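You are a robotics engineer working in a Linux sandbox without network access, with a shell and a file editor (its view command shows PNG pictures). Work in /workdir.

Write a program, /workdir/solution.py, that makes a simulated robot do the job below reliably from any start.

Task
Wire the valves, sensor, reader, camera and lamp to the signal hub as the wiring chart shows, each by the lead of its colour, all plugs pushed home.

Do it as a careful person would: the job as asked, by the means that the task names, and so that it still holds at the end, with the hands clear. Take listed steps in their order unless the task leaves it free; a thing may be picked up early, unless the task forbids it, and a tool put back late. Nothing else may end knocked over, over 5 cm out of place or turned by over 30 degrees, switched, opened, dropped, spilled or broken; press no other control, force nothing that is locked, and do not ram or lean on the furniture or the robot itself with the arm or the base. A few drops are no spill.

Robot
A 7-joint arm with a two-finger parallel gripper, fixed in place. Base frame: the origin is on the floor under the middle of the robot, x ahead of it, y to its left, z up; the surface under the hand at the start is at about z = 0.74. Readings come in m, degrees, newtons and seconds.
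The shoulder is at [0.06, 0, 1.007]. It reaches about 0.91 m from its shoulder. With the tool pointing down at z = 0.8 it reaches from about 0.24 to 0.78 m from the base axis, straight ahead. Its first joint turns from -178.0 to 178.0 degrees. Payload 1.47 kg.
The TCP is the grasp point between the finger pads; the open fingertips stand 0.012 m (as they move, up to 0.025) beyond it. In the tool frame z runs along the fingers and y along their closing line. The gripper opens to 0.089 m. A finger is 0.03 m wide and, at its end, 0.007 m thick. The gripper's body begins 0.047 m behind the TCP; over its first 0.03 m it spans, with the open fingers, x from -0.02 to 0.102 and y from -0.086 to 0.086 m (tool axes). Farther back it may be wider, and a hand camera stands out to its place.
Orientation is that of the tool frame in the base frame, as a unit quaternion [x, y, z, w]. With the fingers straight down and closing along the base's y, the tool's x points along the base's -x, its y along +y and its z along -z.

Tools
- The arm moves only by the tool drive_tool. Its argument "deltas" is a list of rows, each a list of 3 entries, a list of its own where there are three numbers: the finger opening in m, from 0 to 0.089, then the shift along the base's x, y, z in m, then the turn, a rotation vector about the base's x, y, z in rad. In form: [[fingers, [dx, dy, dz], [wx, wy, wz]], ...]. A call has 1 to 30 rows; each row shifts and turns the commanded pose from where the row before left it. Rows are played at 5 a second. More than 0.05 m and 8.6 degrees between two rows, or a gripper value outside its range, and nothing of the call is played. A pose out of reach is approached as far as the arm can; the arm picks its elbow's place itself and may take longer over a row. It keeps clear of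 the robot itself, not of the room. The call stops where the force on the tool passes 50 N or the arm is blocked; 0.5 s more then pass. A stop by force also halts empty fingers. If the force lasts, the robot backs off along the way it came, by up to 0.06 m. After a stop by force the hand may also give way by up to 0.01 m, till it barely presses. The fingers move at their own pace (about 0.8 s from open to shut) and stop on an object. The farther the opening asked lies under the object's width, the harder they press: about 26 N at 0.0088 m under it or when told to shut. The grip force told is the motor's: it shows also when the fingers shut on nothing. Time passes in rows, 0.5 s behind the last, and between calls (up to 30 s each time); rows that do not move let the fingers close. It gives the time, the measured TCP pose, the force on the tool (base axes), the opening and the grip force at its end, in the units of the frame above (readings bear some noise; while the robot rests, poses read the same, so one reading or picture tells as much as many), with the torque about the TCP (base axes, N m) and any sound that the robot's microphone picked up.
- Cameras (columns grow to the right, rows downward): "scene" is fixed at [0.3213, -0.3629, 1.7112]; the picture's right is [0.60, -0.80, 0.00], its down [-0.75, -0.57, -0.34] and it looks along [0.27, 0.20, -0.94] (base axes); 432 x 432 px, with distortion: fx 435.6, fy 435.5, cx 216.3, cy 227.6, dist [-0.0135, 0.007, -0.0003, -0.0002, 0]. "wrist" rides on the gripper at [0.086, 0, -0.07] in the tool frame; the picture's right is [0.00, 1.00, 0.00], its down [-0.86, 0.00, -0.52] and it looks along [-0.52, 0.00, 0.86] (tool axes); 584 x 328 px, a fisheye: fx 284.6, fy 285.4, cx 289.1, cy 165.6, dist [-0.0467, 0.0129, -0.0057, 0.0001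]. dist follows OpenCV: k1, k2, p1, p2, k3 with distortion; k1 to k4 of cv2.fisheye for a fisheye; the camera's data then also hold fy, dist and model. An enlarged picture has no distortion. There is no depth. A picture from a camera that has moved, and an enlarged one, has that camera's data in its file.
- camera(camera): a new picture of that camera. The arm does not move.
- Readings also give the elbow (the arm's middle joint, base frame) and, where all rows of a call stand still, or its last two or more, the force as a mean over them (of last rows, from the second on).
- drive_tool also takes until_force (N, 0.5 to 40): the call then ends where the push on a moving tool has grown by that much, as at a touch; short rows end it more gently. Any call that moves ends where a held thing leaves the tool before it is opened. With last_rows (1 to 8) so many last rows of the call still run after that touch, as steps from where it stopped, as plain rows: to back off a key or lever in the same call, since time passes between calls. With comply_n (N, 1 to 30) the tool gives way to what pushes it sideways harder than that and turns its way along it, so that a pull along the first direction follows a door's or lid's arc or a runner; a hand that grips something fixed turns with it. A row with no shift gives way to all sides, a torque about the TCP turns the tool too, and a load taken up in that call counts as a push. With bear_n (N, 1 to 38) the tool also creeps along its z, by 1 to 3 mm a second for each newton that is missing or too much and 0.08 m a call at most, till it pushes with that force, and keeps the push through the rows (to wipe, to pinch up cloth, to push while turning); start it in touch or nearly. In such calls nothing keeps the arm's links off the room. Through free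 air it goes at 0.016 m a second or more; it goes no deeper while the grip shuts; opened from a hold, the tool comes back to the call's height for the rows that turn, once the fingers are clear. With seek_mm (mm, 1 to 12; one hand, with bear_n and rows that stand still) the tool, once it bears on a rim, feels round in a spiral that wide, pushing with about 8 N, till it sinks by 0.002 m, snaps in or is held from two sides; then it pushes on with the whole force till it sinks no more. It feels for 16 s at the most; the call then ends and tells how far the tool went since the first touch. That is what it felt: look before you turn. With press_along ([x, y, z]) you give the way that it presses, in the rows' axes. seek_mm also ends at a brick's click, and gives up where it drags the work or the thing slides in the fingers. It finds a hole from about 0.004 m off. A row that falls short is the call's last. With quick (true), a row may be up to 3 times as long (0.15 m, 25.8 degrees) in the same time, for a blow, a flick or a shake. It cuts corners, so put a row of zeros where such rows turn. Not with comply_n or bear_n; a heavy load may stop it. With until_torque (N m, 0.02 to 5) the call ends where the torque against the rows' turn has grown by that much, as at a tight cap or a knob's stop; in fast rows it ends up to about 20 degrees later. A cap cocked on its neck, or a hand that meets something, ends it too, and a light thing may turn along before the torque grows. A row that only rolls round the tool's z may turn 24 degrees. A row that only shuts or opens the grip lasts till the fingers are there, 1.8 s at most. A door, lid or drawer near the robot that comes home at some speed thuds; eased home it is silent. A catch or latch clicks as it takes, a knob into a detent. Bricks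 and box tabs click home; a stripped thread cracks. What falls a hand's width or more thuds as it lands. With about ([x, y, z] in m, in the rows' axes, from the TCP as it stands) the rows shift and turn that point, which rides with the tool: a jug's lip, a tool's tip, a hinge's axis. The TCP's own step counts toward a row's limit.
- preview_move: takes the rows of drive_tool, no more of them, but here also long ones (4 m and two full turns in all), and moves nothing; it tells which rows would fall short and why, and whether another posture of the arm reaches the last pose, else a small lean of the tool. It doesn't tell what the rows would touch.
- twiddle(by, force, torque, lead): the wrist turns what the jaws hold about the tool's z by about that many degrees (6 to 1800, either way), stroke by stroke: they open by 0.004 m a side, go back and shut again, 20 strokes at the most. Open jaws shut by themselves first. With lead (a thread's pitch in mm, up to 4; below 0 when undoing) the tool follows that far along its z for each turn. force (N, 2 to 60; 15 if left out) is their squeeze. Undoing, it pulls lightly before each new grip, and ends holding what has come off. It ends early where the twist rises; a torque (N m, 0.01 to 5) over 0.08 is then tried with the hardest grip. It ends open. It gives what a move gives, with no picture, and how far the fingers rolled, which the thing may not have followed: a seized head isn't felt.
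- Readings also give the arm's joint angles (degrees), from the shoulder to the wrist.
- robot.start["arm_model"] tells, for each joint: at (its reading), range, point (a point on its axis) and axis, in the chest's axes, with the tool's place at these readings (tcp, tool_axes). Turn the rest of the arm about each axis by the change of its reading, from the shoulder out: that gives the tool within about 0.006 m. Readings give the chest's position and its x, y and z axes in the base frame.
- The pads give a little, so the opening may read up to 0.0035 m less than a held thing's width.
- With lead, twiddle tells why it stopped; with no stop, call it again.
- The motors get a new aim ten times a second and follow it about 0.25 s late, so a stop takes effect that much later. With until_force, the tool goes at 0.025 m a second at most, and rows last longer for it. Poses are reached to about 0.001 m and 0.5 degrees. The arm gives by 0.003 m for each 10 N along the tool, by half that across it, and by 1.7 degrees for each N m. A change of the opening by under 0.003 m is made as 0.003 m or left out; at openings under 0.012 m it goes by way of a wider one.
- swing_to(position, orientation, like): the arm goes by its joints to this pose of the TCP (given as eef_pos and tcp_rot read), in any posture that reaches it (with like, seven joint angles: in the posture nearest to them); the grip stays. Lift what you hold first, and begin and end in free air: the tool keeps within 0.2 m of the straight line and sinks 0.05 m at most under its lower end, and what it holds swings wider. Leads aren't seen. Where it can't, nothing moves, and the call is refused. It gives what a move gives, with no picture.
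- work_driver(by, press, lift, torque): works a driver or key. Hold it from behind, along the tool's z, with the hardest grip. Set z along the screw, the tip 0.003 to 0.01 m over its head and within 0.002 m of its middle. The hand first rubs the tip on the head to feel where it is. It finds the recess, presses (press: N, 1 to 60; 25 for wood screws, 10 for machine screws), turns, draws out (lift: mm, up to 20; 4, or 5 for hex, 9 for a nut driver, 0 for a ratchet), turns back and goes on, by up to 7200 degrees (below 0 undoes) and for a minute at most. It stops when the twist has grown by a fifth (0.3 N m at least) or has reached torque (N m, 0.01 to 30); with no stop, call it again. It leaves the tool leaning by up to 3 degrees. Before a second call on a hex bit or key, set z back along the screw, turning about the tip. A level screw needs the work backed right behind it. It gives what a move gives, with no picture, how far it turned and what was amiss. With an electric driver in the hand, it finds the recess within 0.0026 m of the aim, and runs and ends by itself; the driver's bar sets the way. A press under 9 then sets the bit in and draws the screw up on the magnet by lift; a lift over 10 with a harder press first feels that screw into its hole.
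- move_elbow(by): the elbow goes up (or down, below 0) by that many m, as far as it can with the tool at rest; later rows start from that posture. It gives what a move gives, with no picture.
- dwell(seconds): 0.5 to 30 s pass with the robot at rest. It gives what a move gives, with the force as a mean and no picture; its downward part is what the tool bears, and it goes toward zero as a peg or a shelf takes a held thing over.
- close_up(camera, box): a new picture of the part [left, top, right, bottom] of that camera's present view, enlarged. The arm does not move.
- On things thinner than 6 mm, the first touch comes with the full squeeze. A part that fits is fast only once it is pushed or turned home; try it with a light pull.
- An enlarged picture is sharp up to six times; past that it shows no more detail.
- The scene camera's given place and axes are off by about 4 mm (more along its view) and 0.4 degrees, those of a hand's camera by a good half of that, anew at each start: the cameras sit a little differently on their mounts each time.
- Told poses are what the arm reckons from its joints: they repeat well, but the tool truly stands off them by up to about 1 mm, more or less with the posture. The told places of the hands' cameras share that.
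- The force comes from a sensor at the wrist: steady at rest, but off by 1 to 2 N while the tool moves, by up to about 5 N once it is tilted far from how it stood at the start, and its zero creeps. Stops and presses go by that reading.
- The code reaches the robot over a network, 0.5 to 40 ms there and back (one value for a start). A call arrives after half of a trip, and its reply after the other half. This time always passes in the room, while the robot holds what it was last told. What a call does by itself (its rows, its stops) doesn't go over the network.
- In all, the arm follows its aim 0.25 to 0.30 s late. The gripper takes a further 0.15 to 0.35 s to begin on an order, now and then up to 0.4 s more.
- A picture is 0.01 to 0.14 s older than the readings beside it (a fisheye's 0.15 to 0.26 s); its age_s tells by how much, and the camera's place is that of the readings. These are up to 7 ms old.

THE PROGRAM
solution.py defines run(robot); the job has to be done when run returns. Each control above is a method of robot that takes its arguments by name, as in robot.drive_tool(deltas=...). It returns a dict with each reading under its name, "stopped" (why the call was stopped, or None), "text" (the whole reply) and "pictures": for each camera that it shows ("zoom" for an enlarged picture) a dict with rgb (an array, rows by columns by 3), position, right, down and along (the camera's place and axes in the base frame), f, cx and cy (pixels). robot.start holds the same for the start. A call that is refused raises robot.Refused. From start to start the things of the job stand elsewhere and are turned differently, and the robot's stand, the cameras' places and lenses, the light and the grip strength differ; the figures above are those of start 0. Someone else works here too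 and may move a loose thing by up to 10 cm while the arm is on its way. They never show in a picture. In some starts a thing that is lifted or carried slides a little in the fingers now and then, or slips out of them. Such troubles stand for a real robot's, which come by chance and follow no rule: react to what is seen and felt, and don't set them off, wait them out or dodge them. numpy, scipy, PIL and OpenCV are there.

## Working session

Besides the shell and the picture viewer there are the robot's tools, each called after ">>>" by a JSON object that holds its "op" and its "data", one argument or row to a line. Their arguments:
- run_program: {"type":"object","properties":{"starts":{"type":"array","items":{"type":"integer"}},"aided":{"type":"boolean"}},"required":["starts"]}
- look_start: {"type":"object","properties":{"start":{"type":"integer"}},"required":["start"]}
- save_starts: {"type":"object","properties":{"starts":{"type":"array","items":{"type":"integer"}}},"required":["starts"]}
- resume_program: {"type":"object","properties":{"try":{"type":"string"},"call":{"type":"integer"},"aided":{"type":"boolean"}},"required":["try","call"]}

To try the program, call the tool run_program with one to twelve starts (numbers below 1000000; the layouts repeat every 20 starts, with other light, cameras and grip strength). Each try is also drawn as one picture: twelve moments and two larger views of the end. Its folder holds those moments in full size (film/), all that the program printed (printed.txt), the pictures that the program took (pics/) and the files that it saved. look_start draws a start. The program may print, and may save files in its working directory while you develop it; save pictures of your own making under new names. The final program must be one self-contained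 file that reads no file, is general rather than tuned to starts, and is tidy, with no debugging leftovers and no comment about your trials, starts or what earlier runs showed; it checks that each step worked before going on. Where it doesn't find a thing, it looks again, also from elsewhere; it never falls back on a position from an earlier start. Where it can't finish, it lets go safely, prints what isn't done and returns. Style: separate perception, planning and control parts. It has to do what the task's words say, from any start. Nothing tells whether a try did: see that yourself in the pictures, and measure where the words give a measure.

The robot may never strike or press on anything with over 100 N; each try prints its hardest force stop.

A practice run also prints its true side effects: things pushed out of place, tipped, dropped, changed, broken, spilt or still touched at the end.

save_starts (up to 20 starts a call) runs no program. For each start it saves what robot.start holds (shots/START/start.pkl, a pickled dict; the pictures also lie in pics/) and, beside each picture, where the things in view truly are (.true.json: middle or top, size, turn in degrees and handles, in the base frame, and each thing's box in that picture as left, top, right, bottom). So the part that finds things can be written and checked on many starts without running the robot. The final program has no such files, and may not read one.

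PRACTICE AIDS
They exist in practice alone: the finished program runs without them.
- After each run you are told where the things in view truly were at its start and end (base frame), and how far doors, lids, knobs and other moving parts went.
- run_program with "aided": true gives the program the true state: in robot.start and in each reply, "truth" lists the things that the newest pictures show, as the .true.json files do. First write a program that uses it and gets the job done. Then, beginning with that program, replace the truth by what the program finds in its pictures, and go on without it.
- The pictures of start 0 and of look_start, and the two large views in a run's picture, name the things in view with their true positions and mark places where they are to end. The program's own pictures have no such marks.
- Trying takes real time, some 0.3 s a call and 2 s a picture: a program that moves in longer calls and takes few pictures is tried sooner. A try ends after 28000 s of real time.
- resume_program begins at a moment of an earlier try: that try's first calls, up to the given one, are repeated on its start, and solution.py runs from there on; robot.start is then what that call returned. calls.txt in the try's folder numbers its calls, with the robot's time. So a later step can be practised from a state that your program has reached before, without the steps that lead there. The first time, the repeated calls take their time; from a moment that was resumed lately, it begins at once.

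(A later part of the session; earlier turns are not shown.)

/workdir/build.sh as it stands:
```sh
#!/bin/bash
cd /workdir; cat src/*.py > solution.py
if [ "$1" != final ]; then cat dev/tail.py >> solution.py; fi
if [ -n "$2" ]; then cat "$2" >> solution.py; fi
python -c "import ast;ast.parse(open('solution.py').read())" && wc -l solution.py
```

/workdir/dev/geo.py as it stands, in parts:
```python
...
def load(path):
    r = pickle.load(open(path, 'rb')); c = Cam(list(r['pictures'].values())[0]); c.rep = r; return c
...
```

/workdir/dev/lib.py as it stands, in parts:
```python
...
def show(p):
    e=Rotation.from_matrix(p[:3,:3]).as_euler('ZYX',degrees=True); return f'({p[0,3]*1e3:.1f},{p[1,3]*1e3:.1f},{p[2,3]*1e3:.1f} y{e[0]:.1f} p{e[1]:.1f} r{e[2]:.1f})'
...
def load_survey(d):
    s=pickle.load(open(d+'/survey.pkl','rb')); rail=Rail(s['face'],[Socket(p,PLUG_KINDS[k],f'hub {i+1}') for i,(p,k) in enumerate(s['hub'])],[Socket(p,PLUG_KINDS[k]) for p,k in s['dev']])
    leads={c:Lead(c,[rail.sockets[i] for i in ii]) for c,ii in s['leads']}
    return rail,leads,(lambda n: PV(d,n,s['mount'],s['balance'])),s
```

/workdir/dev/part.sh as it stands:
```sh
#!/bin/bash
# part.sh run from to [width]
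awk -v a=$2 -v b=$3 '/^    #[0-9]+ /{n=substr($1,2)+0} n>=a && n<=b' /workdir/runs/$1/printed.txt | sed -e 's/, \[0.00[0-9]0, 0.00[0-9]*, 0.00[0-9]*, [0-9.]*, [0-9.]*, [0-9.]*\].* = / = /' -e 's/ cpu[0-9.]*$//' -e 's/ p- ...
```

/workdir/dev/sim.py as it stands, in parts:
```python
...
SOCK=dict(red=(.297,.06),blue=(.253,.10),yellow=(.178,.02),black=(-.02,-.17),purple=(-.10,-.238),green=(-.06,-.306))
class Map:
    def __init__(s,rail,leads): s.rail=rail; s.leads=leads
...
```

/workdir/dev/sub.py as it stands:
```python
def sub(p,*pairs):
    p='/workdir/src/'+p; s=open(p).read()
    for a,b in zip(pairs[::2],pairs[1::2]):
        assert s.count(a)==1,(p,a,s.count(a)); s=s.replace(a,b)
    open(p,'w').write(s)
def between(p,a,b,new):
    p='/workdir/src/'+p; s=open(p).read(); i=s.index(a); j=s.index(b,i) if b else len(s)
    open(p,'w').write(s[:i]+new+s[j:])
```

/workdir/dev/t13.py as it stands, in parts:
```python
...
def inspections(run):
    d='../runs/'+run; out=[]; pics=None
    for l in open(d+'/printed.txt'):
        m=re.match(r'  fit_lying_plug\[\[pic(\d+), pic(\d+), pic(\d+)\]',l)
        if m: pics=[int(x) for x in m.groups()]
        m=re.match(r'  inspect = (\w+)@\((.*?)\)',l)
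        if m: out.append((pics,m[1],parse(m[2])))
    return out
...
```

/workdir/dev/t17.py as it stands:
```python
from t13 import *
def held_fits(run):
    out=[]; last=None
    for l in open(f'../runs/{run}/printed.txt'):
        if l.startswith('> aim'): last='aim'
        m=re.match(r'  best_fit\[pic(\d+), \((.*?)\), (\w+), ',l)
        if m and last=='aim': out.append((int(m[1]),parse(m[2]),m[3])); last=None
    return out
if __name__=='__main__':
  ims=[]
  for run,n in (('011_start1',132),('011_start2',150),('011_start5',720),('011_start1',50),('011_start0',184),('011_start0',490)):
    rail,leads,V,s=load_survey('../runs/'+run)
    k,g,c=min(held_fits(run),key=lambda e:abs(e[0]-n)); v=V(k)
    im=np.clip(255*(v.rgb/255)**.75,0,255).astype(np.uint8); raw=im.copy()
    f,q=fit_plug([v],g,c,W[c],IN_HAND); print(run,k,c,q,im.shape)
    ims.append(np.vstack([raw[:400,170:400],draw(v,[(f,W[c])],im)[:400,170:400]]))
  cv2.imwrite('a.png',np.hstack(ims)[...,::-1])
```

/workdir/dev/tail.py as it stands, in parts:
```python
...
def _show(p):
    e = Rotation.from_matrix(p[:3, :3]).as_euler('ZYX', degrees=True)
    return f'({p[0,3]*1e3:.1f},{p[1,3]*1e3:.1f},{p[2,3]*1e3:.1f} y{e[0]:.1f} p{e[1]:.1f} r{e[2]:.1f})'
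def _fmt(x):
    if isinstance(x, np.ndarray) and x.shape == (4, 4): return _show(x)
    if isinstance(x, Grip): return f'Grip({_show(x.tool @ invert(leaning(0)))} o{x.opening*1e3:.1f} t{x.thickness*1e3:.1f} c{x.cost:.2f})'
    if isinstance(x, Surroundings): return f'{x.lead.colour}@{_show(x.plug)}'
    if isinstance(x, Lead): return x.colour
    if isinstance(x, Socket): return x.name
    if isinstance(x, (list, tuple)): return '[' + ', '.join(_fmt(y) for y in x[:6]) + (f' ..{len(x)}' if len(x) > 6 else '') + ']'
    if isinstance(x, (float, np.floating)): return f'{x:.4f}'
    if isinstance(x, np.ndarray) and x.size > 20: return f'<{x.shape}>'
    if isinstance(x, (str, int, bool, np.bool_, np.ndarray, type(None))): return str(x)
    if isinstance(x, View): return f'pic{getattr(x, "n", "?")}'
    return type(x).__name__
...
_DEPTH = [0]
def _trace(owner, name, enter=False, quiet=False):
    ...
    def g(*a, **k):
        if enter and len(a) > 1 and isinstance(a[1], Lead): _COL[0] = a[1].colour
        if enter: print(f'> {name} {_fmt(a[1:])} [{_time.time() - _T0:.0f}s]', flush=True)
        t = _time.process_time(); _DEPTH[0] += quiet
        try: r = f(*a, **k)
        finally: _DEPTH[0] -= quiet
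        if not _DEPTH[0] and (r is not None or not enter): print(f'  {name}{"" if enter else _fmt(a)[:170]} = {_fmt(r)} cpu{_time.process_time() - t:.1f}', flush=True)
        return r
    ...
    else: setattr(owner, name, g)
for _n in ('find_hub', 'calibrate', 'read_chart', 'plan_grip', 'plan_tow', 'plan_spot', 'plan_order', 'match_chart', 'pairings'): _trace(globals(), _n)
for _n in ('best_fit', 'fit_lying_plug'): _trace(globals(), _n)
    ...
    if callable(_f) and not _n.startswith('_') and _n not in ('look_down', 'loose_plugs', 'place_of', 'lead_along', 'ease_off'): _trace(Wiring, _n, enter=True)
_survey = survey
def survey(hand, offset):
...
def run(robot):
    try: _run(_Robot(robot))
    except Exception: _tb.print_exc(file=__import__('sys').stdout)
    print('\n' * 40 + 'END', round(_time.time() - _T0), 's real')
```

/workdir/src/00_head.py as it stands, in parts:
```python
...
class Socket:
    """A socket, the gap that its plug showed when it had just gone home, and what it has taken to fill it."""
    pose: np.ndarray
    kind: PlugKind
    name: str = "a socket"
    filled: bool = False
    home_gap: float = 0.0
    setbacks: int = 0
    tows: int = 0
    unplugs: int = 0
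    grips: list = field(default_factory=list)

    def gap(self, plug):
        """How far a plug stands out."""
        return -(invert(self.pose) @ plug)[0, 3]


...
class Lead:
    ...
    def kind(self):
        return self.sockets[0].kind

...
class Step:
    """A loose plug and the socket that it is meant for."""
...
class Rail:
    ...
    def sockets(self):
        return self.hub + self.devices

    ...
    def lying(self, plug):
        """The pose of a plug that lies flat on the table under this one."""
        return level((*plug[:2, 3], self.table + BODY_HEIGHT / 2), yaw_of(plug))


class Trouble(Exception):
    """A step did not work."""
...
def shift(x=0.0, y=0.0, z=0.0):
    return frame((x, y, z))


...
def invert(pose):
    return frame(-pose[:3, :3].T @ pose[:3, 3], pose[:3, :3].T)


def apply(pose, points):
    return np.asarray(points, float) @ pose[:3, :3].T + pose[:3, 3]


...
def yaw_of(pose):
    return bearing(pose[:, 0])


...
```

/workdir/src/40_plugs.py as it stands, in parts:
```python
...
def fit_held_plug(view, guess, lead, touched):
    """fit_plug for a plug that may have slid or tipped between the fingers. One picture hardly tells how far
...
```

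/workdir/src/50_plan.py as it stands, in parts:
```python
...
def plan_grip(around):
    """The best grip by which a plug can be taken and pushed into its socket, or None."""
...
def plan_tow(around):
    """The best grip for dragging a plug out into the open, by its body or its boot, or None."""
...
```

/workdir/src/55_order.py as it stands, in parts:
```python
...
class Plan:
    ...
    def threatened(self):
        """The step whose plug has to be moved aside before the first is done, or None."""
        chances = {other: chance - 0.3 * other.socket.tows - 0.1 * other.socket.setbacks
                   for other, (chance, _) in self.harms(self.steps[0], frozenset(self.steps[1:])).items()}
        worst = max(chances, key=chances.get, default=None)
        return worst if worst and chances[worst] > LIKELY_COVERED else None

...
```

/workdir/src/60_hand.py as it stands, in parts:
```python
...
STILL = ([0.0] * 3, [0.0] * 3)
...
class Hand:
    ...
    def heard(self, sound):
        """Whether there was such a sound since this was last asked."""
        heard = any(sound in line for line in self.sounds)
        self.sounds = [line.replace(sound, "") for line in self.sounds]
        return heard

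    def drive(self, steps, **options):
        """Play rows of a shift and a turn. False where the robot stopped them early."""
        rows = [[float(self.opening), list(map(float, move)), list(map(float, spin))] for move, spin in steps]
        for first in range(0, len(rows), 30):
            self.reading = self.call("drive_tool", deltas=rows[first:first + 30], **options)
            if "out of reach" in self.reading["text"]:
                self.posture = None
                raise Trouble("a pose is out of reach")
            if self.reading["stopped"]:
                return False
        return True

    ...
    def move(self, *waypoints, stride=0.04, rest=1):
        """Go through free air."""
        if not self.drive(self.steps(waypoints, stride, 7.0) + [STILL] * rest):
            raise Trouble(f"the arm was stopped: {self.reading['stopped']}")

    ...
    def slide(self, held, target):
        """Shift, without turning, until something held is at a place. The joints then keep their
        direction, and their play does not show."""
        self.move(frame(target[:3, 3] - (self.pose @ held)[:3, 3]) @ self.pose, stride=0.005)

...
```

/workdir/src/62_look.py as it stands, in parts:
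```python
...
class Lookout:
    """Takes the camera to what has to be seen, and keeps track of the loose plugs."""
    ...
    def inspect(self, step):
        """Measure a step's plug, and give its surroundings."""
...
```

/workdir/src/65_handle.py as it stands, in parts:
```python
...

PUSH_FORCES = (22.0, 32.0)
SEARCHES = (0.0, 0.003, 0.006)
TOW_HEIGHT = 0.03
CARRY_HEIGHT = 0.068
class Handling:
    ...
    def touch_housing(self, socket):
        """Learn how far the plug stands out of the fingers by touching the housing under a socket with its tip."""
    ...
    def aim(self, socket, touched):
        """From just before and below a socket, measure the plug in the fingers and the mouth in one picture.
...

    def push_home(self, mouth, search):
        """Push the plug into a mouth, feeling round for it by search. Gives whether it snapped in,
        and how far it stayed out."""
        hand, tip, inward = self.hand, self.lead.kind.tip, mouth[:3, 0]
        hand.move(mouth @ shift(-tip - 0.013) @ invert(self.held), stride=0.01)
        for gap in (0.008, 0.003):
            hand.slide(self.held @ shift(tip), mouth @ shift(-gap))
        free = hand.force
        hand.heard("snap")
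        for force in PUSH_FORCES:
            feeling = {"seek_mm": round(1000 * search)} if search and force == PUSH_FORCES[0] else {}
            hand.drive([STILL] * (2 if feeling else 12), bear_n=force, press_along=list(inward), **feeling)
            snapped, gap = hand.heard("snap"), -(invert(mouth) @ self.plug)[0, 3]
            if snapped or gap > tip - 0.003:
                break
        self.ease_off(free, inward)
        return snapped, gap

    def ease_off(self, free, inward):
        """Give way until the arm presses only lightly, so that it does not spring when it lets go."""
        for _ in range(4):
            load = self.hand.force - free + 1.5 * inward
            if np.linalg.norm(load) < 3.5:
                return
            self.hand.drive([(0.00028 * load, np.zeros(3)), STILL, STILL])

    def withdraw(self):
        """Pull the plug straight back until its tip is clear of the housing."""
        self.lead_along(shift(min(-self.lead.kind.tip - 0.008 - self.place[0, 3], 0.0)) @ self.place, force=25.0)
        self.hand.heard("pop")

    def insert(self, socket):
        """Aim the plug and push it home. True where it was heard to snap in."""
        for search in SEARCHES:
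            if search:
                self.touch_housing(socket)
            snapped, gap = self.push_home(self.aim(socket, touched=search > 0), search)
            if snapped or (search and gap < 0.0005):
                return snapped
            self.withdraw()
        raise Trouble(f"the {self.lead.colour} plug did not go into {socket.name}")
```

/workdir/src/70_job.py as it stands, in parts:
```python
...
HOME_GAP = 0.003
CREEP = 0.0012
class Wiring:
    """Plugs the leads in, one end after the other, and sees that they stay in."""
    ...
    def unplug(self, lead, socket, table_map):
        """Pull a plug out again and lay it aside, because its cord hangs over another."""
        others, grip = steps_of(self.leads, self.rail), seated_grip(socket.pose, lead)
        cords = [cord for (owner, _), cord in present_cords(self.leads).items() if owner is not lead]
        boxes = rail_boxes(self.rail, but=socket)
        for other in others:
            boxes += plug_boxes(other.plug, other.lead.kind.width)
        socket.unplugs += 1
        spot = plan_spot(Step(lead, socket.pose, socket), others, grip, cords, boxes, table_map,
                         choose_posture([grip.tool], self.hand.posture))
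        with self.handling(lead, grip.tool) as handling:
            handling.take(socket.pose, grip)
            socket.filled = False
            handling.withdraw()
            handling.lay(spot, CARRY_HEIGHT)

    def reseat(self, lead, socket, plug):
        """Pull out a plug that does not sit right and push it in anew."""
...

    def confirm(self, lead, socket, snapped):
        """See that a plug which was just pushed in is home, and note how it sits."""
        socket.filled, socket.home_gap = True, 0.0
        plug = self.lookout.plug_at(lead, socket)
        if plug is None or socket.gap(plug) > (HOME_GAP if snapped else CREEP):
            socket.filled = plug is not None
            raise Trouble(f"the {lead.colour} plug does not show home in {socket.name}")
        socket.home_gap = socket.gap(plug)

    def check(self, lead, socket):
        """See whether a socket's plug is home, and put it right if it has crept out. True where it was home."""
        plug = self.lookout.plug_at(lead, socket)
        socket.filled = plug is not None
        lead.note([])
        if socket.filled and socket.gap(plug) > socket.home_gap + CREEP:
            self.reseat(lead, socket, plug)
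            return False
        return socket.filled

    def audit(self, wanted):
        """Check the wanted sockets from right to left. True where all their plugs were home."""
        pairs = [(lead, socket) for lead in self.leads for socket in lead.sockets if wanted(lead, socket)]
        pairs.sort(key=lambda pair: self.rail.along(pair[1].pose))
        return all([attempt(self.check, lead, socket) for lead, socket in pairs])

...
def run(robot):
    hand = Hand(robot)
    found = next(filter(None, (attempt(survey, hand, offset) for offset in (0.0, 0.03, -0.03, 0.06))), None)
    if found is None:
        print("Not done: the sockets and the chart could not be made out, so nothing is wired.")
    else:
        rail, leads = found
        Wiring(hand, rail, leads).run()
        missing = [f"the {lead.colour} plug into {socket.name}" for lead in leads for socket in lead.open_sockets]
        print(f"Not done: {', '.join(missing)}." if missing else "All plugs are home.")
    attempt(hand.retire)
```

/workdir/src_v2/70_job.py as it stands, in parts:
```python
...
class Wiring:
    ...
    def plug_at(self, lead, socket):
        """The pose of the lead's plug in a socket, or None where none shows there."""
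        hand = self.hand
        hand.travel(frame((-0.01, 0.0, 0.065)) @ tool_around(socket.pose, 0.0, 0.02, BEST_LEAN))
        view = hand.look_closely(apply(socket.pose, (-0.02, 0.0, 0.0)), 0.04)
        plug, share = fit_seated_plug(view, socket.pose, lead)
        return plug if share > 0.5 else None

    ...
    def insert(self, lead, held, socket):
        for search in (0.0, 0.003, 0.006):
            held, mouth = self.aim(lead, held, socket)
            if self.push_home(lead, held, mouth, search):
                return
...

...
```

```bash
cd /workdir; python - <<'E'
import sys; sys.path.insert(0,'dev')
from sub import *
sub('00_head.py','''    filled: bool = False
''','''    filled: bool = False
    home: bool = False
''','''    """A socket, the gap that its plug showed when it had just gone home, and what it has taken to fill it."""
''','''    """A socket: whether a plug is in it and was seen to be home, the gap that the plug showed
    when it had just gone home, and what it has taken to fill the socket."""
''')
between('70_job.py','    def confirm','    def audit','''    def confirm(self, lead, socket, snapped):
        """See that a plug which was just pushed in is home, and note how it sits."""
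        socket.filled, socket.home_gap = True, 0.0
        plug = self.lookout.plug_at(lead, socket)
        socket.filled = plug is not None
        socket.home = socket.filled and socket.gap(plug) < (HOME_GAP if snapped else CREEP)
        if not socket.home:
            raise Trouble(f"the {lead.colour} plug does not show home in {socket.name}")
        socket.home_gap = socket.gap(plug)

    def check(self, lead, socket):
        """See whether a socket's plug is home, and put it right if it has crept out. True where it was home."""
        plug = self.lookout.plug_at(lead, socket)
        socket.filled = plug is not None
        socket.home = socket.filled and socket.gap(plug) < socket.home_gap + CREEP
        if socket.filled and not socket.home:
            self.reseat(lead, socket, plug)
            return False
        return socket.home

''')
s=open('src/70_job.py').read()
s=s.replace('            socket.filled = False\n','            socket.filled = socket.home = False\n').replace('''        missing = [f"the {lead.colour} plug into {socket.name}" for lead in leads for socket in lead.open_sockets]
''','''        missing = [f"the {lead.colour} plug into {socket.name}" for lead in leads for socket in lead.sockets if not socket.home]
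''')
open('src/70_job.py','w').write(s)
t=open('dev/tail.py').read()
t=t.replace("    if isinstance(x, Lead): return x.colour\n","    if isinstance(x, Lead): return x.colour\n    if isinstance(x, Step): return f'{x.lead.colour}@{_show(x.plug)}->{_sock(x.socket)}'\n")
t=t.replace("    if isinstance(x, Socket): return x.name\n","    if isinstance(x, Socket): return _sock(x)\n")
t=t.replace("def _fmt(x):","def _sock(s): return 'H' + s.name[-1] if s.name.startswith('hub') else 'D'\ndef _fmt(x):")
t=t.replace("return f'{x.lead.colour}@{_show(x.plug)}'\n","return f'{x.lead.colour}@{_show(x.plug)}' + ''.join(f' hang-{c}{v:.1f}' for c, v in x.hanging.items() if v > .1)\n")
t=t.replace("        if enter and len(a) > 1 and isinstance(a[1], Lead): _COL[0] = a[1].colour\n","""        if enter and len(a) > 1 and isinstance(a[1], Lead): _COL[0] = a[1].colour
        if enter and len(a) > 1 and isinstance(a[1], Step): _COL[0] = a[1].lead.colour
""")
i=t.index("for _n in ('find_hub'"); j=t.index("_survey = survey")
t=t[:i]+'''for _n in ('find_hub', 'calibrate', 'read_chart', 'plan_grip', 'plan_tow', 'match_chart', 'worst_cover', 'crosses', 'fit_lying_plug', 'fit_held_plug', 'fit_seated_plug'): _trace(globals(), _n)
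_trace(globals(), 'plan_spot', quiet=True)
for _c in (Wiring, Lookout, Handling):
    for _n, _f in list(vars(_c).items()):
        if callable(_f) and (not _n.startswith('_') or _n == '__exit__') and _n not in ('tool_for', 'lead_along', 'ease_off', 'handling', 'steps', 'views_of'): _trace(_c, _n, enter=True)
_Plan = Plan
class Plan(_Plan):
    def __init__(s, steps, place):
        t = _time.process_time(); super().__init__(steps, place)
        if not _DEPTH[0] and s.steps:
            v = s.threatened()
            print('  PLAN', ' '.join(f'{x.lead.colour[:3]}{_sock(x.socket)}({x.plug[0,3]*1e3:.0f},{x.plug[1,3]*1e3:.0f},{yaw_of(x.plug):.0f})' for x in s.steps), f'c{s.cost:.2f}', 'THREAT ' + _fmt(v) if v else '', f'cpu{_time.process_time() - t:.1f}', flush=True)
_advance = Wiring.advance
def _adv(self, patience):
    if _time.time() - _T0 > _LIMIT: raise SystemError('time limit')
    _pickle.dump((self.rail, self.leads, self.hand.mount_error, self.hand.balance, self.hand.mount), open(f's{_N[0]:04d}.pkl', 'wb')) if False else None
    return _advance(self, patience)
Wiring.advance = _adv
_LIMIT = 3000
'''+t[j:]
t=t.replace("    _pickle.dump((self.rail, self.leads, self.hand.mount_error, self.hand.balance, self.hand.mount), open(f's{_N[0]:04d}.pkl', 'wb')) if False else None\n","""    print('  STATE', _N[0], [(l.colour, [(int(s.filled), round(float(s.home_gap), 4)) for s in l.sockets]) for l in self.leads])\n""")
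t=t.replace("print('\\n' * 40 + 'END'","print(('.' * 99 + '\\n') * 40 + 'END'")
open('dev/tail.py','w').write(t)
E
./build.sh dev; cat > dev/t20.py <<'E'
from t17 import *
# held fits with the new function against the truth
for run in ('011_start1','011_start2'):
    rail,leads,V,s=load_survey('../runs/'+run); res={}
    for k,g,c in held_fits(run)[:40]:
        t=time.process_time(); f,q=fit_held_plug(V(k),g,leads[c],False); dt=time.process_time()-t
        tr=[np.array(x['centre']) for x in pickle.load(open(f'../runs/{run}/t{k:04d}.pkl','rb')) if x['name']==c+' plug']
        mid=apply(f,(-.016,0,0)); e=min((mid-x for x in tr),key=np.linalg.norm,default=np.full(3,np.nan))
        print(run,k,c,show(f),f'{q:.2f} {dt:.1f}s',e*1e3,(f[:3,3]-g[:3,3])*1e3)
E
cd dev; python t20.py | cut -c5-150
```

```text
1888 solution.py
start1 53 red (679.4,-37.4,770.9 y-0.2 p-0.9 r0.2) 0.51 0.5s [ 0.3533 -1.3253 -0.3132] [ 0.0513 -1.1715  0.1349]
start1 104 red (679.5,199.7,771.7 y0.2 p-0.0 r-0.0) 0.66 0.5s [ 0.5434 -1.3892  0.7071] [ 0.4434 -0.7367  0.5193]
start1 132 yellow (673.8,80.8,769.9 y-0.1 p-0.1 r0.2) 0.60 0.4s [-3.175  -1.2186  0.8314] [-0.4751 -1.2354 -1.0312]
start1 143 yellow (671.4,81.1,765.0 y-0.2 p1.3 r-0.1) 0.40 0.4s [-5.5783  0.158   2.3134] [-2.2824 -0.6883 -5.3452]
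start1 152 yellow (671.6,82.0,760.9 y-0.1 p3.2 r0.1) 0.42 0.5s [-6.4006  0.0045  3.7926] [-2.7256 -0.537  -9.2007]
start1 185 yellow (674.7,81.2,771.4 y0.3 p-1.1 r0.0) 0.64 0.5s [-1.3082 -0.8774  0.0705] [-0.2112 -0.9998  0.1692]
start1 228 yellow (674.8,80.5,770.9 y0.0 p-0.1 r0.2) 0.54 0.5s [-2.1617 -1.4613 -0.1399] [-0.0617 -1.1576 -0.1151]
start1 239 yellow (673.1,82.7,766.7 y0.1 p2.2 r0.2) 0.56 0.4s [-8.8726 -1.3759  3.2748] [-1.284   0.156  -4.6258]
start1 247 yellow (677.6,82.0,770.9 y0.5 p3.2 r-0.0) 0.60 0.4s [-10.366   -1.116    9.7889] [-0.092   0.2256 -1.5114]
start1 275 yellow (674.7,80.8,771.2 y0.1 p-0.0 r-0.4) 0.53 0.5s [-1.2996 -1.1921  0.1657] [ 0.2004 -0.8543  0.1797]
start1 285 yellow (675.3,82.3,773.8 y0.0 p-1.2 r0.2) 0.51 0.4s [-6.7305 -0.6759  8.4285] [ 0.166  -0.0746  1.3619]
start1 293 yellow (675.1,81.9,773.3 y0.3 p-2.0 r0.0) 0.52 0.5s [-6.9265 -1.1398 10.7798] [0.1633 0.1451 2.1449]
start1 346 yellow (674.7,80.7,770.5 y-0.1 p-0.3 r-0.1) 0.47 0.5s [-1.2878 -1.3255 -0.5593] [ 0.112  -1.0444  0.3174]
start1 358 yellow (673.6,81.9,765.4 y-0.0 p6.0 r-0.0) 0.56 0.5s [-8.3029 -1.1086  4.0175] [-1.2897  0.2875 -5.4467]
start1 367 yellow (678.7,82.2,772.8 y0.3 p-0.8 r-0.3) 0.55 0.5s [-10.2662  -0.9005  12.6329] [-0.1679 -0.3072 -0.355 ]
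start1 394 blue (679.3,3.2,772.3 y0.3 p-3.3 r0.0) 0.49 0.5s [ 0.3447 -0.8732  0.3521] [ 0.0185 -0.9917  0.7631]
start1 447 blue (679.7,156.2,772.2 y-0.3 p-0.3 r0.0) 0.50 0.5s [ 0.6761 -0.7413  1.1235] [ 0.4757 -0.4125  0.807 ]
start1 502 purple (676.5,-334.9,771.4 y-0.1 p-1.3 r-0.2) 0.74 0.5s [nan nan nan] [ 0.5852 -0.8387  0.4209]
start1 672 green (679.7,-403.4,771.6 y0.1 p-0.6 r0.0) 0.72 0.5s [ 0.7176 -1.3982 -0.5284] [ 0.5168 -0.6631  0.2297]
start1 776 red (678.1,-37.4,770.6 y-0.1 p-1.2 r-0.1) 0.44 0.5s [ 0.1055 -1.3417  0.2627] [-0.7981 -1.1596 -1.1984]
start1 807 red (678.7,200.3,771.8 y-0.3 p-1.5 r0.2) 0.51 0.5s [ 0.6568 -0.6615  0.3378] [ 0.0512 -0.8334  0.2514]
start1 835 yellow (675.0,-76.8,771.5 y0.4 p-1.7 r0.1) 0.64 0.5s [-1.0197 -0.9458 -0.9495] [-0.1269 -0.932  -0.0827]
start1 898 yellow (674.4,81.6,771.7 y0.0 p0.3 r0.3) 0.51 0.6s [-2.5838 -1.4435  0.782 ] [ 0.3159 -1.0408  0.7003]
start1 908 yellow (672.8,82.4,766.8 y0.1 p5.3 r0.1) 0.55 0.5s [-7.1262 -0.5839  4.2988] [-0.8944  0.0467 -3.6775]
start1 916 yellow (675.3,82.5,771.3 y-0.1 p0.8 r0.1) 0.45 0.5s [-8.7422 -1.4479  9.4812] [-0.0438  0.0313 -0.7466]
start1 944 yellow (675.2,81.5,771.7 y0.4 p-1.5 r-0.3) 0.80 0.4s [-1.8094 -1.6512  0.2918] [ 0.1851 -0.9421  0.7992]
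start1 953 yellow (674.7,81.5,771.1 y0.1 p3.2 r0.0) 0.57 0.5s [-7.2302 -0.5739  2.0131] [ 0.3451 -0.0378  0.6255]
start1 1119 black (680.6,-117.1,771.6 y0.3 p-1.7 r-0.1) 0.95 0.5s [ 1.6569 -1.1924 -0.8735] [ 0.8496 -0.7068  0.2001]
start1 1147 black (679.9,-266.6,771.3 y-0.1 p-1.6 r-0.1) 0.91 0.5s [ 1.9436 -0.5871 -0.1778] [ 0.6377 -0.7286  0.4557]
start1 1175 green (679.6,-156.6,771.2 y0.4 p-2.0 r-0.0) 0.82 0.5s [ 0.5668 -0.7075 -0.3734] [ 0.3568 -0.7903  0.3786]
start1 1231 purple (677.0,-196.6,771.4 y-0.0 p-1.2 r-0.0) 0.63 0.7s [nan nan nan] [ 0.8478 -1.1189  0.7746]
start2 53 red (678.1,116.5,772.1 y0.5 p-0.4 r0.1) 0.50 0.5s [-0.8834 -0.6025  0.9598] [0.0157 0.5238 0.1662]
start2 121 red (675.3,352.6,769.5 y0.2 p1.1 r-0.2) 0.59 0.6s [-1.6997 -0.4993  1.8096] [-1.3026  0.3608 -3.188 ]
start2 148 yellow (672.2,233.6,771.7 y0.7 p-0.3 r0.1) 0.50 0.6s [-2.8106 -1.5533  0.6471] [-0.2119  0.1326 -0.1707]
start2 160 yellow (673.0,233.6,772.6 y0.5 p-1.3 r0.2) 0.52 0.6s [-4.9863 -1.5134  2.2044] [ 0.0088 -0.1617  0.1683]
start2 171 yellow (681.7,231.1,768.0 y0.5 p7.8 r0.2) 0.58 0.5s [-15.1129  -0.0262   8.1573] [-0.8613  0.418  -5.1119]
start2 229 yellow (673.0,233.0,771.4 y0.2 p-0.0 r-0.1) 0.59 0.5s [-1.9911 -1.0901  1.4003] [0.1088 0.0677 0.01  ]
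start2 241 yellow (674.0,232.5,768.1 y0.0 p5.9 r0.2) 0.58 0.5s [-9.9391 -0.4954  5.8047] [-1.3249  0.4065 -5.8502]
start2 250 yellow (677.0,232.6,773.4 y0.6 p-0.4 r0.1) 0.55 0.6s [-11.9492  -0.5538  12.3247] [ 0.0494 -0.1785  0.3421]
start2 311 yellow (672.5,233.9,772.4 y0.7 p-0.8 r-0.0) 0.60 0.8s [-1.4646 -1.2444  1.2302] [-0.1672  0.0383 -0.1514]
start2 322 yellow (673.5,232.7,768.4 y0.2 p4.5 r-0.1) 0.57 0.6s [-9.4229 -0.3932  4.6074] [-1.1716  0.0593 -4.8394]
start2 330 yellow (676.4,232.5,774.7 y0.2 p-2.0 r-0.0) 0.50 0.5s [-10.5635  -0.6036  14.1701] [ 0.327  -0.1464  1.8175]
start2 363 yellow (673.4,234.3,773.0 y0.4 p-0.8 r0.1) 0.62 0.5s [-1.5839 -0.7971  0.8206] [0.2142 0.219  0.631 ]
start2 374 yellow (671.8,232.4,766.2 y0.2 p9.7 r0.1) 0.64 0.6s [-8.9681 -0.6449  5.9109] [-1.0955 -0.1815 -5.7765]
start2 383 yellow (677.8,233.2,775.8 y0.2 p-1.3 r-0.0) 0.48 0.6s [-11.1471  -0.8579  19.4748] [0.5489 0.2965 2.3307]
start2 432 blue (677.9,156.3,773.2 y0.1 p-2.1 r-0.1) 0.61 0.5s [ 0.9198 -0.7292  0.5775] [0.4094 0.3985 0.8522]
start2 552 purple (675.6,-44.3,772.4 y0.2 p-2.5 r0.1) 0.59 0.5s [nan nan nan] [0.2489 0.6478 0.8796]
start2 597 purple (675.8,-182.5,772.3 y0.3 p-1.0 r0.3) 0.71 0.5s [nan nan nan] [-0.0316  0.2986 -0.0383]
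start2 625 black (679.9,-113.9,772.3 y0.4 p-1.5 r0.1) 0.90 0.4s [1.9262 0.9877 0.8278] [0.42   0.5041 0.3586]
start2 668 black (679.0,35.6,772.6 y0.2 p-2.6 r-0.1) 0.92 0.5s [0.968  1.513  0.8363] [0.2509 0.3606 0.5747]
start2 723 green (680.2,-251.6,773.6 y0.3 p-2.2 r-0.1) 0.84 0.5s [2.191  1.3211 0.997 ] [0.2796 0.5932 0.6981]
start2 767 green (678.8,-3.1,772.4 y0.2 p-2.7 r-0.1) 0.78 0.5s [1.8202 1.8034 0.647 ] [0.2019 0.77   0.7078]
start2 825 yellow (672.9,233.6,772.1 y0.2 p-0.2 r0.2) 0.63 0.6s [-3.093  -1.4405  1.0852] [0.2068 0.4095 0.0474]
start2 837 yellow (671.9,232.8,767.5 y-0.0 p7.4 r0.2) 0.58 0.5s [-8.9713 -0.2141  5.5275] [-1.0028  0.073  -4.62  ]
start2 845 yellow (676.4,231.8,775.4 y0.4 p-2.1 r0.0) 0.48 0.5s [-10.636   -0.3441  18.816 ] [ 0.4525 -0.3252  2.5095]
start2 908 yellow (672.6,233.9,772.6 y0.3 p-0.9 r-0.0) 0.59 0.5s [-2.4215 -1.1421  0.3173] [-0.1238  0.4406 -0.0263]
start2 919 yellow (671.8,232.9,766.9 y0.2 p5.0 r0.1) 0.62 0.5s [-9.1057 -0.1986  5.3124] [-1.0676  0.063  -4.6928]
start2 927 yellow (677.2,232.0,774.1 y-0.1 p0.4 r0.0) 0.52 0.4s [-10.8496  -0.9835  15.1563] [0.1501 0.0883 0.6567]
start2 958 yellow (672.9,234.0,773.0 y0.4 p-0.9 r-0.3) 0.60 0.5s [-2.0871 -1.0828  0.7239] [0.2107 0.0288 0.7629]
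start2 970 yellow (673.2,233.9,766.4 y0.4 p10.2 r0.1) 0.67 0.5s [-9.5838 -0.2181  6.2391] [-0.9355  0.2964 -5.4857]
start2 980 yellow (678.2,231.8,775.4 y0.2 p-0.6 r0.1) 0.49 0.5s [-11.7722  -0.2275  19.2199] [ 0.3268 -0.2647  1.4908]
start2 1013 yellow (672.6,234.2,772.8 y0.6 p-0.9 r0.2) 0.63 0.5s [-1.4459 -0.9182  1.5515] [ 0.1512 -0.0531  0.6068]
start2 1024 yellow (671.1,234.3,766.0 y0.4 p9.5 r0.1) 0.63 0.5s [-8.6576 -0.7749  5.6578] [-1.0755  0.1365 -5.6713]
start2 1032 yellow (674.1,233.4,769.4 y0.2 p5.6 r0.1) 0.61 0.5s [-8.8053 -0.6421  4.9927] [-0.1818 -0.0826 -2.8685]
start2 1213 yellow (672.9,233.3,772.5 y0.0 p-0.3 r-0.1) 0.61 0.4s [-2.0546 -0.6899  0.3889] [0.1451 0.1197 0.1802]
start2 1224 yellow (672.9,233.2,766.3 y0.5 p8.7 r0.1) 0.63 0.5s [-9.9097 -0.8896  5.7107] [-1.0936  0.2491 -5.6039]
start2 1233 yellow (677.8,232.6,775.1 y0.6 p-0.4 r0.1) 0.51 0.5s [-11.2089  -0.5492  16.9362] [ 0.2897 -0.0753  1.0539]
start2 1288 yellow (673.2,233.7,771.9 y0.5 p-0.4 r-0.2) 0.58 0.5s [-2.8201 -1.4704  0.816 ] [0.1788 0.2756 0.3389]
start2 1299 yellow (673.2,231.5,767.4 y0.3 p8.3 r0.2) 0.63 0.5s [-9.6458 -0.5225  5.6825] [-0.9125  0.1484 -5.2198]
start2 1308 yellow (677.9,232.2,774.7 y0.4 p-0.8 r0.2) 0.49 0.5s [-11.0914  -0.8951  17.4781] [ 0.4064 -0.3776  1.7135]
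start2 1367 blue (675.7,309.1,770.3 y0.1 p-0.2 r-0.4) 0.63 0.4s [-1.315  -0.919   2.2251] [-0.8151  0.599  -1.5207]
```

```bash
cd /workdir/runs; grep -h -B1 seek_mm 011_start*/printed.txt | grep -v '^--' | sed -e 's/ j\[[^]]*\]//' -e 's/drive_tool//' | cut -c1-330 | head -24; grep -l seek_mm 00*/printed.txt 010*/printed.txt
```

```text
    #200  3 {} 2.4s t=375.0 (673.0,-74.5,799.7 y-0.1 p-7.9 r0.2) F[-0.3  0.4  0.1] o14.9 
    #201  2 {'bear_n': 22.0, 'seek_mm': 3} 10.2s t=378.7 (688.8,-74.4,803.2 y0.3 p-2.8 r0.8) F[-11.09   0.23   2.7 ] o14.9 the tool went since the first touch: [0.0142, -0.0005, 0.0028] | heard: snap | stopped in row 2: it sank and bears again, or is held from two sides; the commanded pose is now the measured one STOPPED stopped
    #897  3 {} 3.1s t=1555.0 (663.4,-331.8,805.9 y-0.1 p-17.0 r-0.2) F[0.  1.2 1. ] o19.2 
    #898  2 {'bear_n': 22.0, 'seek_mm': 3} 26.8s t=1568.2 (676.6,-331.8,813.5 y0.3 p-8.0 r0.1) F[-9.17  2.38  1.11] o18.9 the tool went since the first touch: [0.0059, 0.0002, 0.008] | stopped in row 2: it sank and bears again, or is held from two sides; the commanded pose is now the measured one STOPPED stopped in row 2: it san
    #910  2 {} 1.6s t=1583.6 (661.6,-331.4,805.7 y0.2 p-21.7 r-0.0) F[0.1 1.2 0.9] o18.9 
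    #911  2 {'bear_n': 22.0, 'seek_mm': 6} 6.4s t=1586.9 (676.4,-331.9,806.4 y0.3 p-19.3 r0.3) F[-6.96  2.95  2.58] o18.9 the tool went since the first touch: [0.005, -0.0002, 0.0013] | stopped in row 2: it sank and bears again, or is held from two sides; the commanded pose is now the measured one STOPPED stopped in row 2: it sa
    #146  2 {} 2.5s t=306.8 (653.7,80.8,785.9 y-0.1 p-22.4 r0.0) F[-0.3 -0.6 -0.3] o15.4 
    #147  2 {'bear_n': 22.0, 'seek_mm': 3} 38.7s t=324.0 (655.6,79.4,782.0 y0.7 p-22.3 r-0.5) F[-8.12 -0.14  0.13] o14.7 the tool went since the first touch: [-0.0001, -0.0021, -0.003]
    #155  3 {} 3.3s t=332.3 (653.5,80.3,784.3 y0.1 p-22.5 r-0.0) F[-0.4 -0.5 -0.2] o14.7 
    #156  2 {'bear_n': 22.0, 'seek_mm': 6} 51.5s t=349.7 (655.8,79.9,790.1 y1.1 p-22.1 r0.1) F[-7.99 -0.09 -0.24] o14.7 the tool went since the first touch: [-0.0002, -0.0011, 0.0064]
    #242  3 {} 3.2s t=507.1 (665.9,83.5,789.5 y0.1 p-25.4 r-0.2) F[-9.1 -1.3  1.5] o14.7 
    #243  2 {'bear_n': 22.0, 'seek_mm': 3} 52.6s t=523.8 (666.1,82.0,785.8 y-0.8 p-25.5 r1.1) F[-8.22 -0.32  0.02] o14.7 the tool went since the first touch: [0.0, -0.0015, -0.0035]
    #250  3 {} 2.6s t=531.0 (666.2,83.5,791.3 y-0.2 p-25.5 r0.1) F[-11.8  -1.4   2. ] o14.7 
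    #251  2 {'bear_n': 22.0, 'seek_mm': 6} 40.6s t=543.4 (673.2,81.9,799.3 y1.0 p-24.9 r0.6) F[-8.56 -0.28  0.06] o14.7 the tool went since the first touch: [0.0073, -0.0016, 0.0079] | stopped in row 2: it sank and bears again, or is held from two sides; the commanded pose is now the measured one STOPPED stopped in row 2: it san
    #288  3 {} 2.3s t=603.2 (667.8,84.2,791.6 y0.2 p-23.3 r-0.4) F[-4.2 -0.8  0.5] o14.7 
    #289  2 {'bear_n': 22.0, 'seek_mm': 3} 33.0s t=620.2 (667.9,82.4,788.5 y-0.3 p-22.8 r0.5) F[-8.02 -0.33 -0.11] o14.7 the tool went since the first touch: [0.0002, -0.0019, -0.0033]
    #296  3 {} 1.9s t=627.4 (667.3,83.5,788.7 y0.2 p-24.1 r-0.3) F[-8.5 -1.1  0.9] o14.7 
    #297  2 {'bear_n': 22.0, 'seek_mm': 6} 27.7s t=644.2 (667.3,82.3,795.2 y0.6 p-23.9 r-0.0) F[-8.03 -0.09 -0.39] o14.7 the tool went since the first touch: [0.0, -0.0012, 0.0063]
    #361  3 {} 1.5s t=745.5 (667.7,83.3,786.8 y0.1 p-19.9 r-0.4) F[-11.4  -2.1   2.2] o14.7 
    #362  2 {'bear_n': 22.0, 'seek_mm': 3} 26.7s t=762.4 (667.5,82.1,783.6 y-0.4 p-19.9 r0.8) F[-8.03 -0.25  0.01] o14.7 the tool went since the first touch: [0.0, -0.0015, -0.0031]
    #370  3 {} 1.5s t=770.5 (667.8,82.9,787.2 y0.2 p-19.7 r0.1) F[-11.2  -1.5   1.5] o14.7 
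    #371  2 {'bear_n': 22.0, 'seek_mm': 6} 36.1s t=787.3 (667.7,81.4,793.4 y0.6 p-19.8 r0.5) F[-8.04 -0.08 -0.32] o14.7 the tool went since the first touch: [-0.0001, -0.0013, 0.0062]
    #911  2 {} 1.2s t=1705.2 (668.2,82.8,791.8 y-0.0 p-18.6 r0.2) F[-7.2  1.2  0.2] o14.7 
    #912  2 {'bear_n': 22.0, 'seek_mm': 3} 30.7s t=1722.0 (668.5,82.7,787.9 y-0.8 p-18.6 r0.8) F[-7.61  0.43 -0.5 ] o14.7 the tool went since the first touch: [0.0, -0.0003, -0.0035]
```

```bash
cd /workdir/runs; grep -h "bear_n" 00[3-9]*/printed.txt | cut -c1-260 | head -30; cd ../dev; ./part.sh 011_start2 148 160 170
```

```text
#148 close_up 0 {'box': [211, 172, 367, 328]} 2.0s TRUE (659,235,771 y0 t90) (677,114,747 y-11 t90)
  best_fit[pic148, (672.4,233.5,771.9 y0.5 p0.0 r0.1), yellow = [(672.1,233.3,771.7 y0.5 p0.1 r0.1), 0.2230]
  best_fit[pic148, (672.4,233.5,771.9 y0.5 p0.0 r0.1), yellow = [(668.4,233.5,773.2 y0.5 p2.6 r0.1), 0.2771]
  aim = [(-21.3,0.0,26.7 y-180.0 p-17.4 r-180.0), (707.9,232.5,780.8 y0.3)]
> push_home [yellow, (-21.3,0.0,26.7 y-180.0 p-17.4 r-180.0), (707.9,232.5,780.8 y0.3), 0.0000] [536s]
#149 3 (652.3,232.7,799.8 y0.2 p-17.6 r-0.0) F[-0.1 -0.1 -0.7] o15.1 
#150 3 (657.9,232.4,799.1 y0.4 p-17.6 r-0.1) F[-0.1  0.  -0.6] o15.1 
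#151 2 (662.5,231.3,800.4 y0.2 p-17.6 r-0.0) F[-0.3 -0.1 -0.2] o15.1 
#152 12 {'bear_n': 22.0} (672.3,232.7,800.9 y0.1 p-16.7 r-0.4) F[-17.66  -5.1    5.76] o15.1 
#153 12 {'bear_n': 32.0} (674.0,232.8,800.2 y-0.0 p-15.9 r-0.7) F[-30.66  -9.18   9.72] o15.1 
#154 3 (674.2,232.2,800.2 y0.4 p-16.2 r-0.1) F[-8.12  1.   -0.96] o15.1 
#155 3 (674.2,232.0,800.2 y0.5 p-16.3 r0.1) F[-3.68  2.99 -2.54] o15.1 
#156 3 (674.2,232.1,800.1 y0.3 p-16.4 r0.1) F[-4.05  1.37 -0.78] o15.1 
  push_home = False
> withdraw [yellow, (-21.3,0.0,26.7 y-180.0 p-17.4 r-180.0)] [564s]
#157 1 {'until_force': 20.0} (660.7,230.0,801.8 y0.0 p-17.5 r-0.2) F[ 0.1 -0.2 -0.5] o15.1 
> aim [yellow, (-21.3,0.0,26.7 y-180.0 p-17.4 r-180.0), the yellow lead's device] [567s]
#158 1 {'until_force': 6.0} (644.7,233.2,791.4 y0.4 p-17.2 r0.2) F[-0.1  0.1 -0.4] o15.1 
#159 1 (644.8,233.5,791.5 y0.4 p-17.2 r0.2) F[-0.1   0.07 -0.36] o15.1 
#160 close_up 0 {'box': [208, 166, 370, 328]} 2.2s TRUE (662,235,770 y1 t93) (676,115,747 y-16 t90)
  best_fit[pic160, (673.0,233.8,772.4 y0.5 p0.2 r0.2), yellow = [(672.5,233.7,772.6 y0.5 p-0.2 r0.2), 0.2512]
  best_fit[pic160, (673.0,233.8,772.4 y0.5 p0.2 r0.2), yellow = [(663.9,234.1,781.3 y0.5 p-3.0 r0.2), 0.4574]
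  aim = [(-15.2,0.4,15.4 y-180.0 p-14.2 r-180.0), (707.9,232.4,780.8 y0.3)]
> push_home [yellow, (-15.2,0.4,15.4 y-180.0 p-14.2 r-180.0), (707.9,232.4,780.8 y0.3), 0.0030] [575s]
```

```bash
cd /workdir; python - <<'E'
import sys; sys.path.insert(0,'dev')
from sub import *
between('65_handle.py','    def push_home','    def ease_off','''    def push_home(self, mouth, search):
        """Set the plug's tip into a mouth, feeling round for it by search where it meets the rim, and push.
        Gives whether it snapped in, and how far it stayed out."""
        hand, tip, inward = self.hand, self.lead.kind.tip, mouth[:3, 0]

        def push(rows, force, **feeling):
            hand.drive([STILL] * rows, bear_n=force, press_along=list(inward), **feeling)
            return hand.heard("snap"), -(invert(mouth) @ self.plug)[0, 3]

        hand.move(mouth @ shift(-tip - 0.013) @ invert(self.held), stride=0.01)
        for gap in (0.008, 0.003):
            hand.slide(self.held @ shift(tip), mouth @ shift(-gap))
        free = hand.force
        hand.heard("snap")
        snapped, gap = push(7, ENTER_FORCE)
        if not snapped and gap > tip - ENTERED:
            snapped, gap = push(2, PUSH_FORCES[0], seek_mm=round(1000 * search))
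        for force in PUSH_FORCES:
            if not snapped and gap < tip - ENTERED:
                snapped, gap = push(9, force)
        self.ease_off(free, inward)
        return snapped, gap

''')
between('65_handle.py','        for search in SEARCHES','            self.withdraw()','''        for again, search in enumerate(SEARCHES):
            if again:
                self.touch_housing(socket)
            snapped, gap = self.push_home(self.aim(socket, touched=again > 0), search)
            if snapped or (again and gap < 0.0005):
                return snapped
''')
sub('65_handle.py','PUSH_FORCES = (22.0, 32.0)\nSEARCHES = (0.0, 0.003, 0.006)\n','ENTER_FORCE = 10.0\nENTERED = 0.003\nPUSH_FORCES = (22.0, 32.0)\nSEARCHES = (0.003, 0.005)\n')
E
./build.sh dev; cat > dev/t21.py <<'E'
from t13 import *
# replay inspections of run 011 through the new Surroundings and grips
class FakeHand: pass
for run in ('011_start1','011_start5'):
    rail,leads,V,s=load_survey('../runs/'+run); L=list(leads.values())
    for pics,c,p in inspections(run)[::5][:7]:
        for l in L: l.last_seen=[]
        lead=leads[c]; g=rail.lying(p); lead.last_seen=[g]; st=Step(lead,g,lead.sockets[0])
        lo=Lookout(None,rail,L); lo.views_of=lambda step:[V(pics[1]),V(pics[0]),V(pics[2])]
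        t=time.process_time()
        try: a=lo.inspect(st)
        except Trouble as e: print(run,pics,c,e); continue
        t1=time.process_time(); gr=plan_grip(a); tw=plan_tow(a); t2=time.process_time()
        print(run,pics,c,show(p),show(a.plug),{k:round(float(v),1) for k,v in a.hanging.items() if v>.1},len(a.boxes),gr and round(gr.cost,2),tw and round(tw.cost,2),f'{t1-t:.1f}s {t2-t1:.1f}s')
E
cd dev; python t21.py; sed -i 's/^class Map/class Map/' sim.py; (python sim.py 0 > /tmp/s0.txt & python sim.py 1 > /tmp/s1.txt; wait); cat /tmp/s0.txt /tmp/s1.txt
```

```text
1895 solution.py
011_start1 [35, 37, 39] red (599.8,98.6,747.3 y10.9 p0.0 r0.0) (609.7,47.7,747.3 y10.9 p0.0 r0.0) {'red': 1.0} 10 1.19 0.1 1.5s 0.8s
011_start1 [167, 169, 171] yellow (687.4,0.8,747.3 y-6.0 p0.0 r0.0) (687.4,0.8,747.3 y-6.0 p0.0 r0.0) {} 10 0.34 0.1 1.7s 0.8s
011_start1 [263, 265, 267] yellow (643.8,27.8,747.3 y-0.7 p0.0 r0.0) (643.8,27.8,747.3 y-0.7 p0.0 r0.0) {'red': 1.0} 10 0.34 0.1 1.4s 0.9s
011_start1 [382, 384, 386] blue (676.7,151.4,747.3 y15.6 p0.0 r0.0) (676.7,151.4,747.3 y15.5 p0.0 r0.0) {} 12 0.34 0.1 1.7s 1.0s
011_start1 [484, 486, 488] purple (641.2,-293.8,747.3 y-10.7 p0.0 r0.0) (641.2,-293.8,747.3 y-10.7 p0.0 r0.0) {'purple': 0.1} 10 0.43 0.1 1.5s 1.0s
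011_start1 [631, 633, 635] green (584.6,-317.5,747.3 y16.5 p0.0 r0.0) (599.5,-367.5,747.3 y16.5 p0.0 r0.0) {'green': 1.0} 10 1.89 0.32 1.5s 1.2s
011_start1 [763, 765, 767] red (603.4,-246.0,747.3 y-119.5 p11.5 r-0.6) (603.4,-246.0,747.3 y-119.5 p11.5 r-0.7) {'red': 1.0, 'purple': 1.0} 8 1.88 0.1 2.1s 0.9s
011_start5 [36, 38, 40] red (651.6,117.5,747.4 y-18.7 p0.0 r0.0) (651.6,117.5,747.4 y-18.7 p0.0 r0.0) {} 10 0.34 0.1 1.6s 0.9s
011_start5 [150, 152, 154] blue (628.7,293.2,747.4 y58.9 p0.0 r0.0) (628.7,293.2,747.4 y58.9 p0.0 r0.0) {} 10 0.34 0.1 1.7s 0.8s
011_start5 [283, 285, 287] purple (600.3,-235.0,747.4 y-1.1 p0.0 r0.0) (600.3,-235.0,747.4 y-1.1 p0.0 r0.0) {'purple': 0.1} 10 0.52 0.1 1.2s 1.1s
011_start5 [365, 367, 369] black (676.0,-124.2,747.4 y14.0 p0.0 r0.0) (644.4,-71.3,747.4 y12.3 p0.0 r0.0) {'black': 1.0} 10 1.67 0.11 1.8s 1.3s
011_start5 [417, 419, 421] black (651.6,-66.3,747.4 y11.8 p0.0 r0.0) (651.6,-66.3,747.4 y11.8 p0.0 r0.0) {} 10 0.19 0.1 1.7s 1.2s
011_start5 [524, 526, 528] green (599.9,-333.6,747.4 y-33.2 p0.0 r0.0) (599.9,-333.6,747.4 y-33.2 p0.0 r0.0) {} 8 0.17 0.1 1.2s 0.8s
011_start5 [651, 653, 655] yellow (674.3,38.3,747.4 y15.0 p0.0 r0.0) (674.3,38.3,747.4 y14.9 p0.0 r0.0) {'red': 1.0, 'blue': 1.0} 8 1.84 1.6 2.0s 0.8s
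0 r0.2  bD rD pD pH kD kH yD rH yH bH gH gD
2 r0.4  rD bD kH TOW(pH 41,48) kD pH yH gH pD[0.28] gD TOW(yD 3,66) rH yD bH
4 r0.2  TOW(pD -68,-48) kD pH kH yH gH pD gD TOW(rD 19,54) yD rH bH bD rD
6 r0.6  bD rD yD TOW(rH 43,-54) bH[0.20] rH yH kH TOW(pH -74,-42) kD pH pD[0.35] gH gD
8 r1.1  TOW(pD -79,-90) kD pH kH yH gH pD<0.4> gD rH TOW(rD 61,60) yD[0.93] bH bD rD
10 r0.2  TOW(gH 40,-24) pD pH kD kH yH gH gD TOW(rD 16,30) TOW(rH -59,66) yD rH bH bD rD[0.16]
12 r0.3  gD pD TOW(kD -51,24) gH pH kD kH TOW(bH -0,-18) bD rD yD rH yH bH
14 r0.1  yH rH gD TOW(gH -27,-48) pD kD pH kH TOW(rD 28,48) yD bH rD bD gH
16 r0.1  kH yH pH gD pD kD gH TOW(rD 17,42) TOW(rH -81,54) yD bH rH rD bD
18 r0.4  TOW(kD 49,0) pH gD pD kD gH[0.19] kH yH rH yD bH bD rD[0.22]
tows 18 8.510943174362183
1 r0.1  gD TOW(gH -8,-54) pD kD pH kH yH rH yD bH TOW(rD -25,114) bD rD gH
3 r0.1  TOW(gH -96,-48) pD pH kD kH yH gH gD TOW(bH -6,-18) bD rD TOW(yD -77,-18) rH bH yD
5 r0.5  TOW(bH -8,-54) bD rD yD rH[0.13] bH yH gD TOW(gH 42,-24) pD kD pH kH gH[0.14]
7 r0.3  TOW(bH 7,-18) bD rD yD rH[0.17] bH[0.14] yH kH TOW(pH -81,-36) kD pH gH pD gD
9 r0.3  TOW(kD -95,48) gH pD pH kD gD kH yH TOW(yD 52,60) rH bH rD yD[0.17] bD
11 r0.1  kH gD gH pD pH kD yH TOW(rD -3,48) yD rH bH bD rD
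13 r0.1  rD bD TOW(gH 31,-24) pD pH kD kH yH TOW(yD -80,-54) rH yD bH gH gD<0.3>
15 r0.3  gD TOW(gH 60,-30) pD pH kD gH[0.24] kH yH TOW(rD -1,54) yD rH bH rD bD
17 r0.3  pD TOW(kD -30,18) pH kD kH yH gH gD TOW(rD 18,30) yD rH[0.22] bH bD rD[0.12]
19 r0.6  bD rD TOW(rH -87,-90) yD bH[0.53] rH yH TOW(pD 23,-42) kD pH gD gH kH pD
tows 20 6.696913957595825
```

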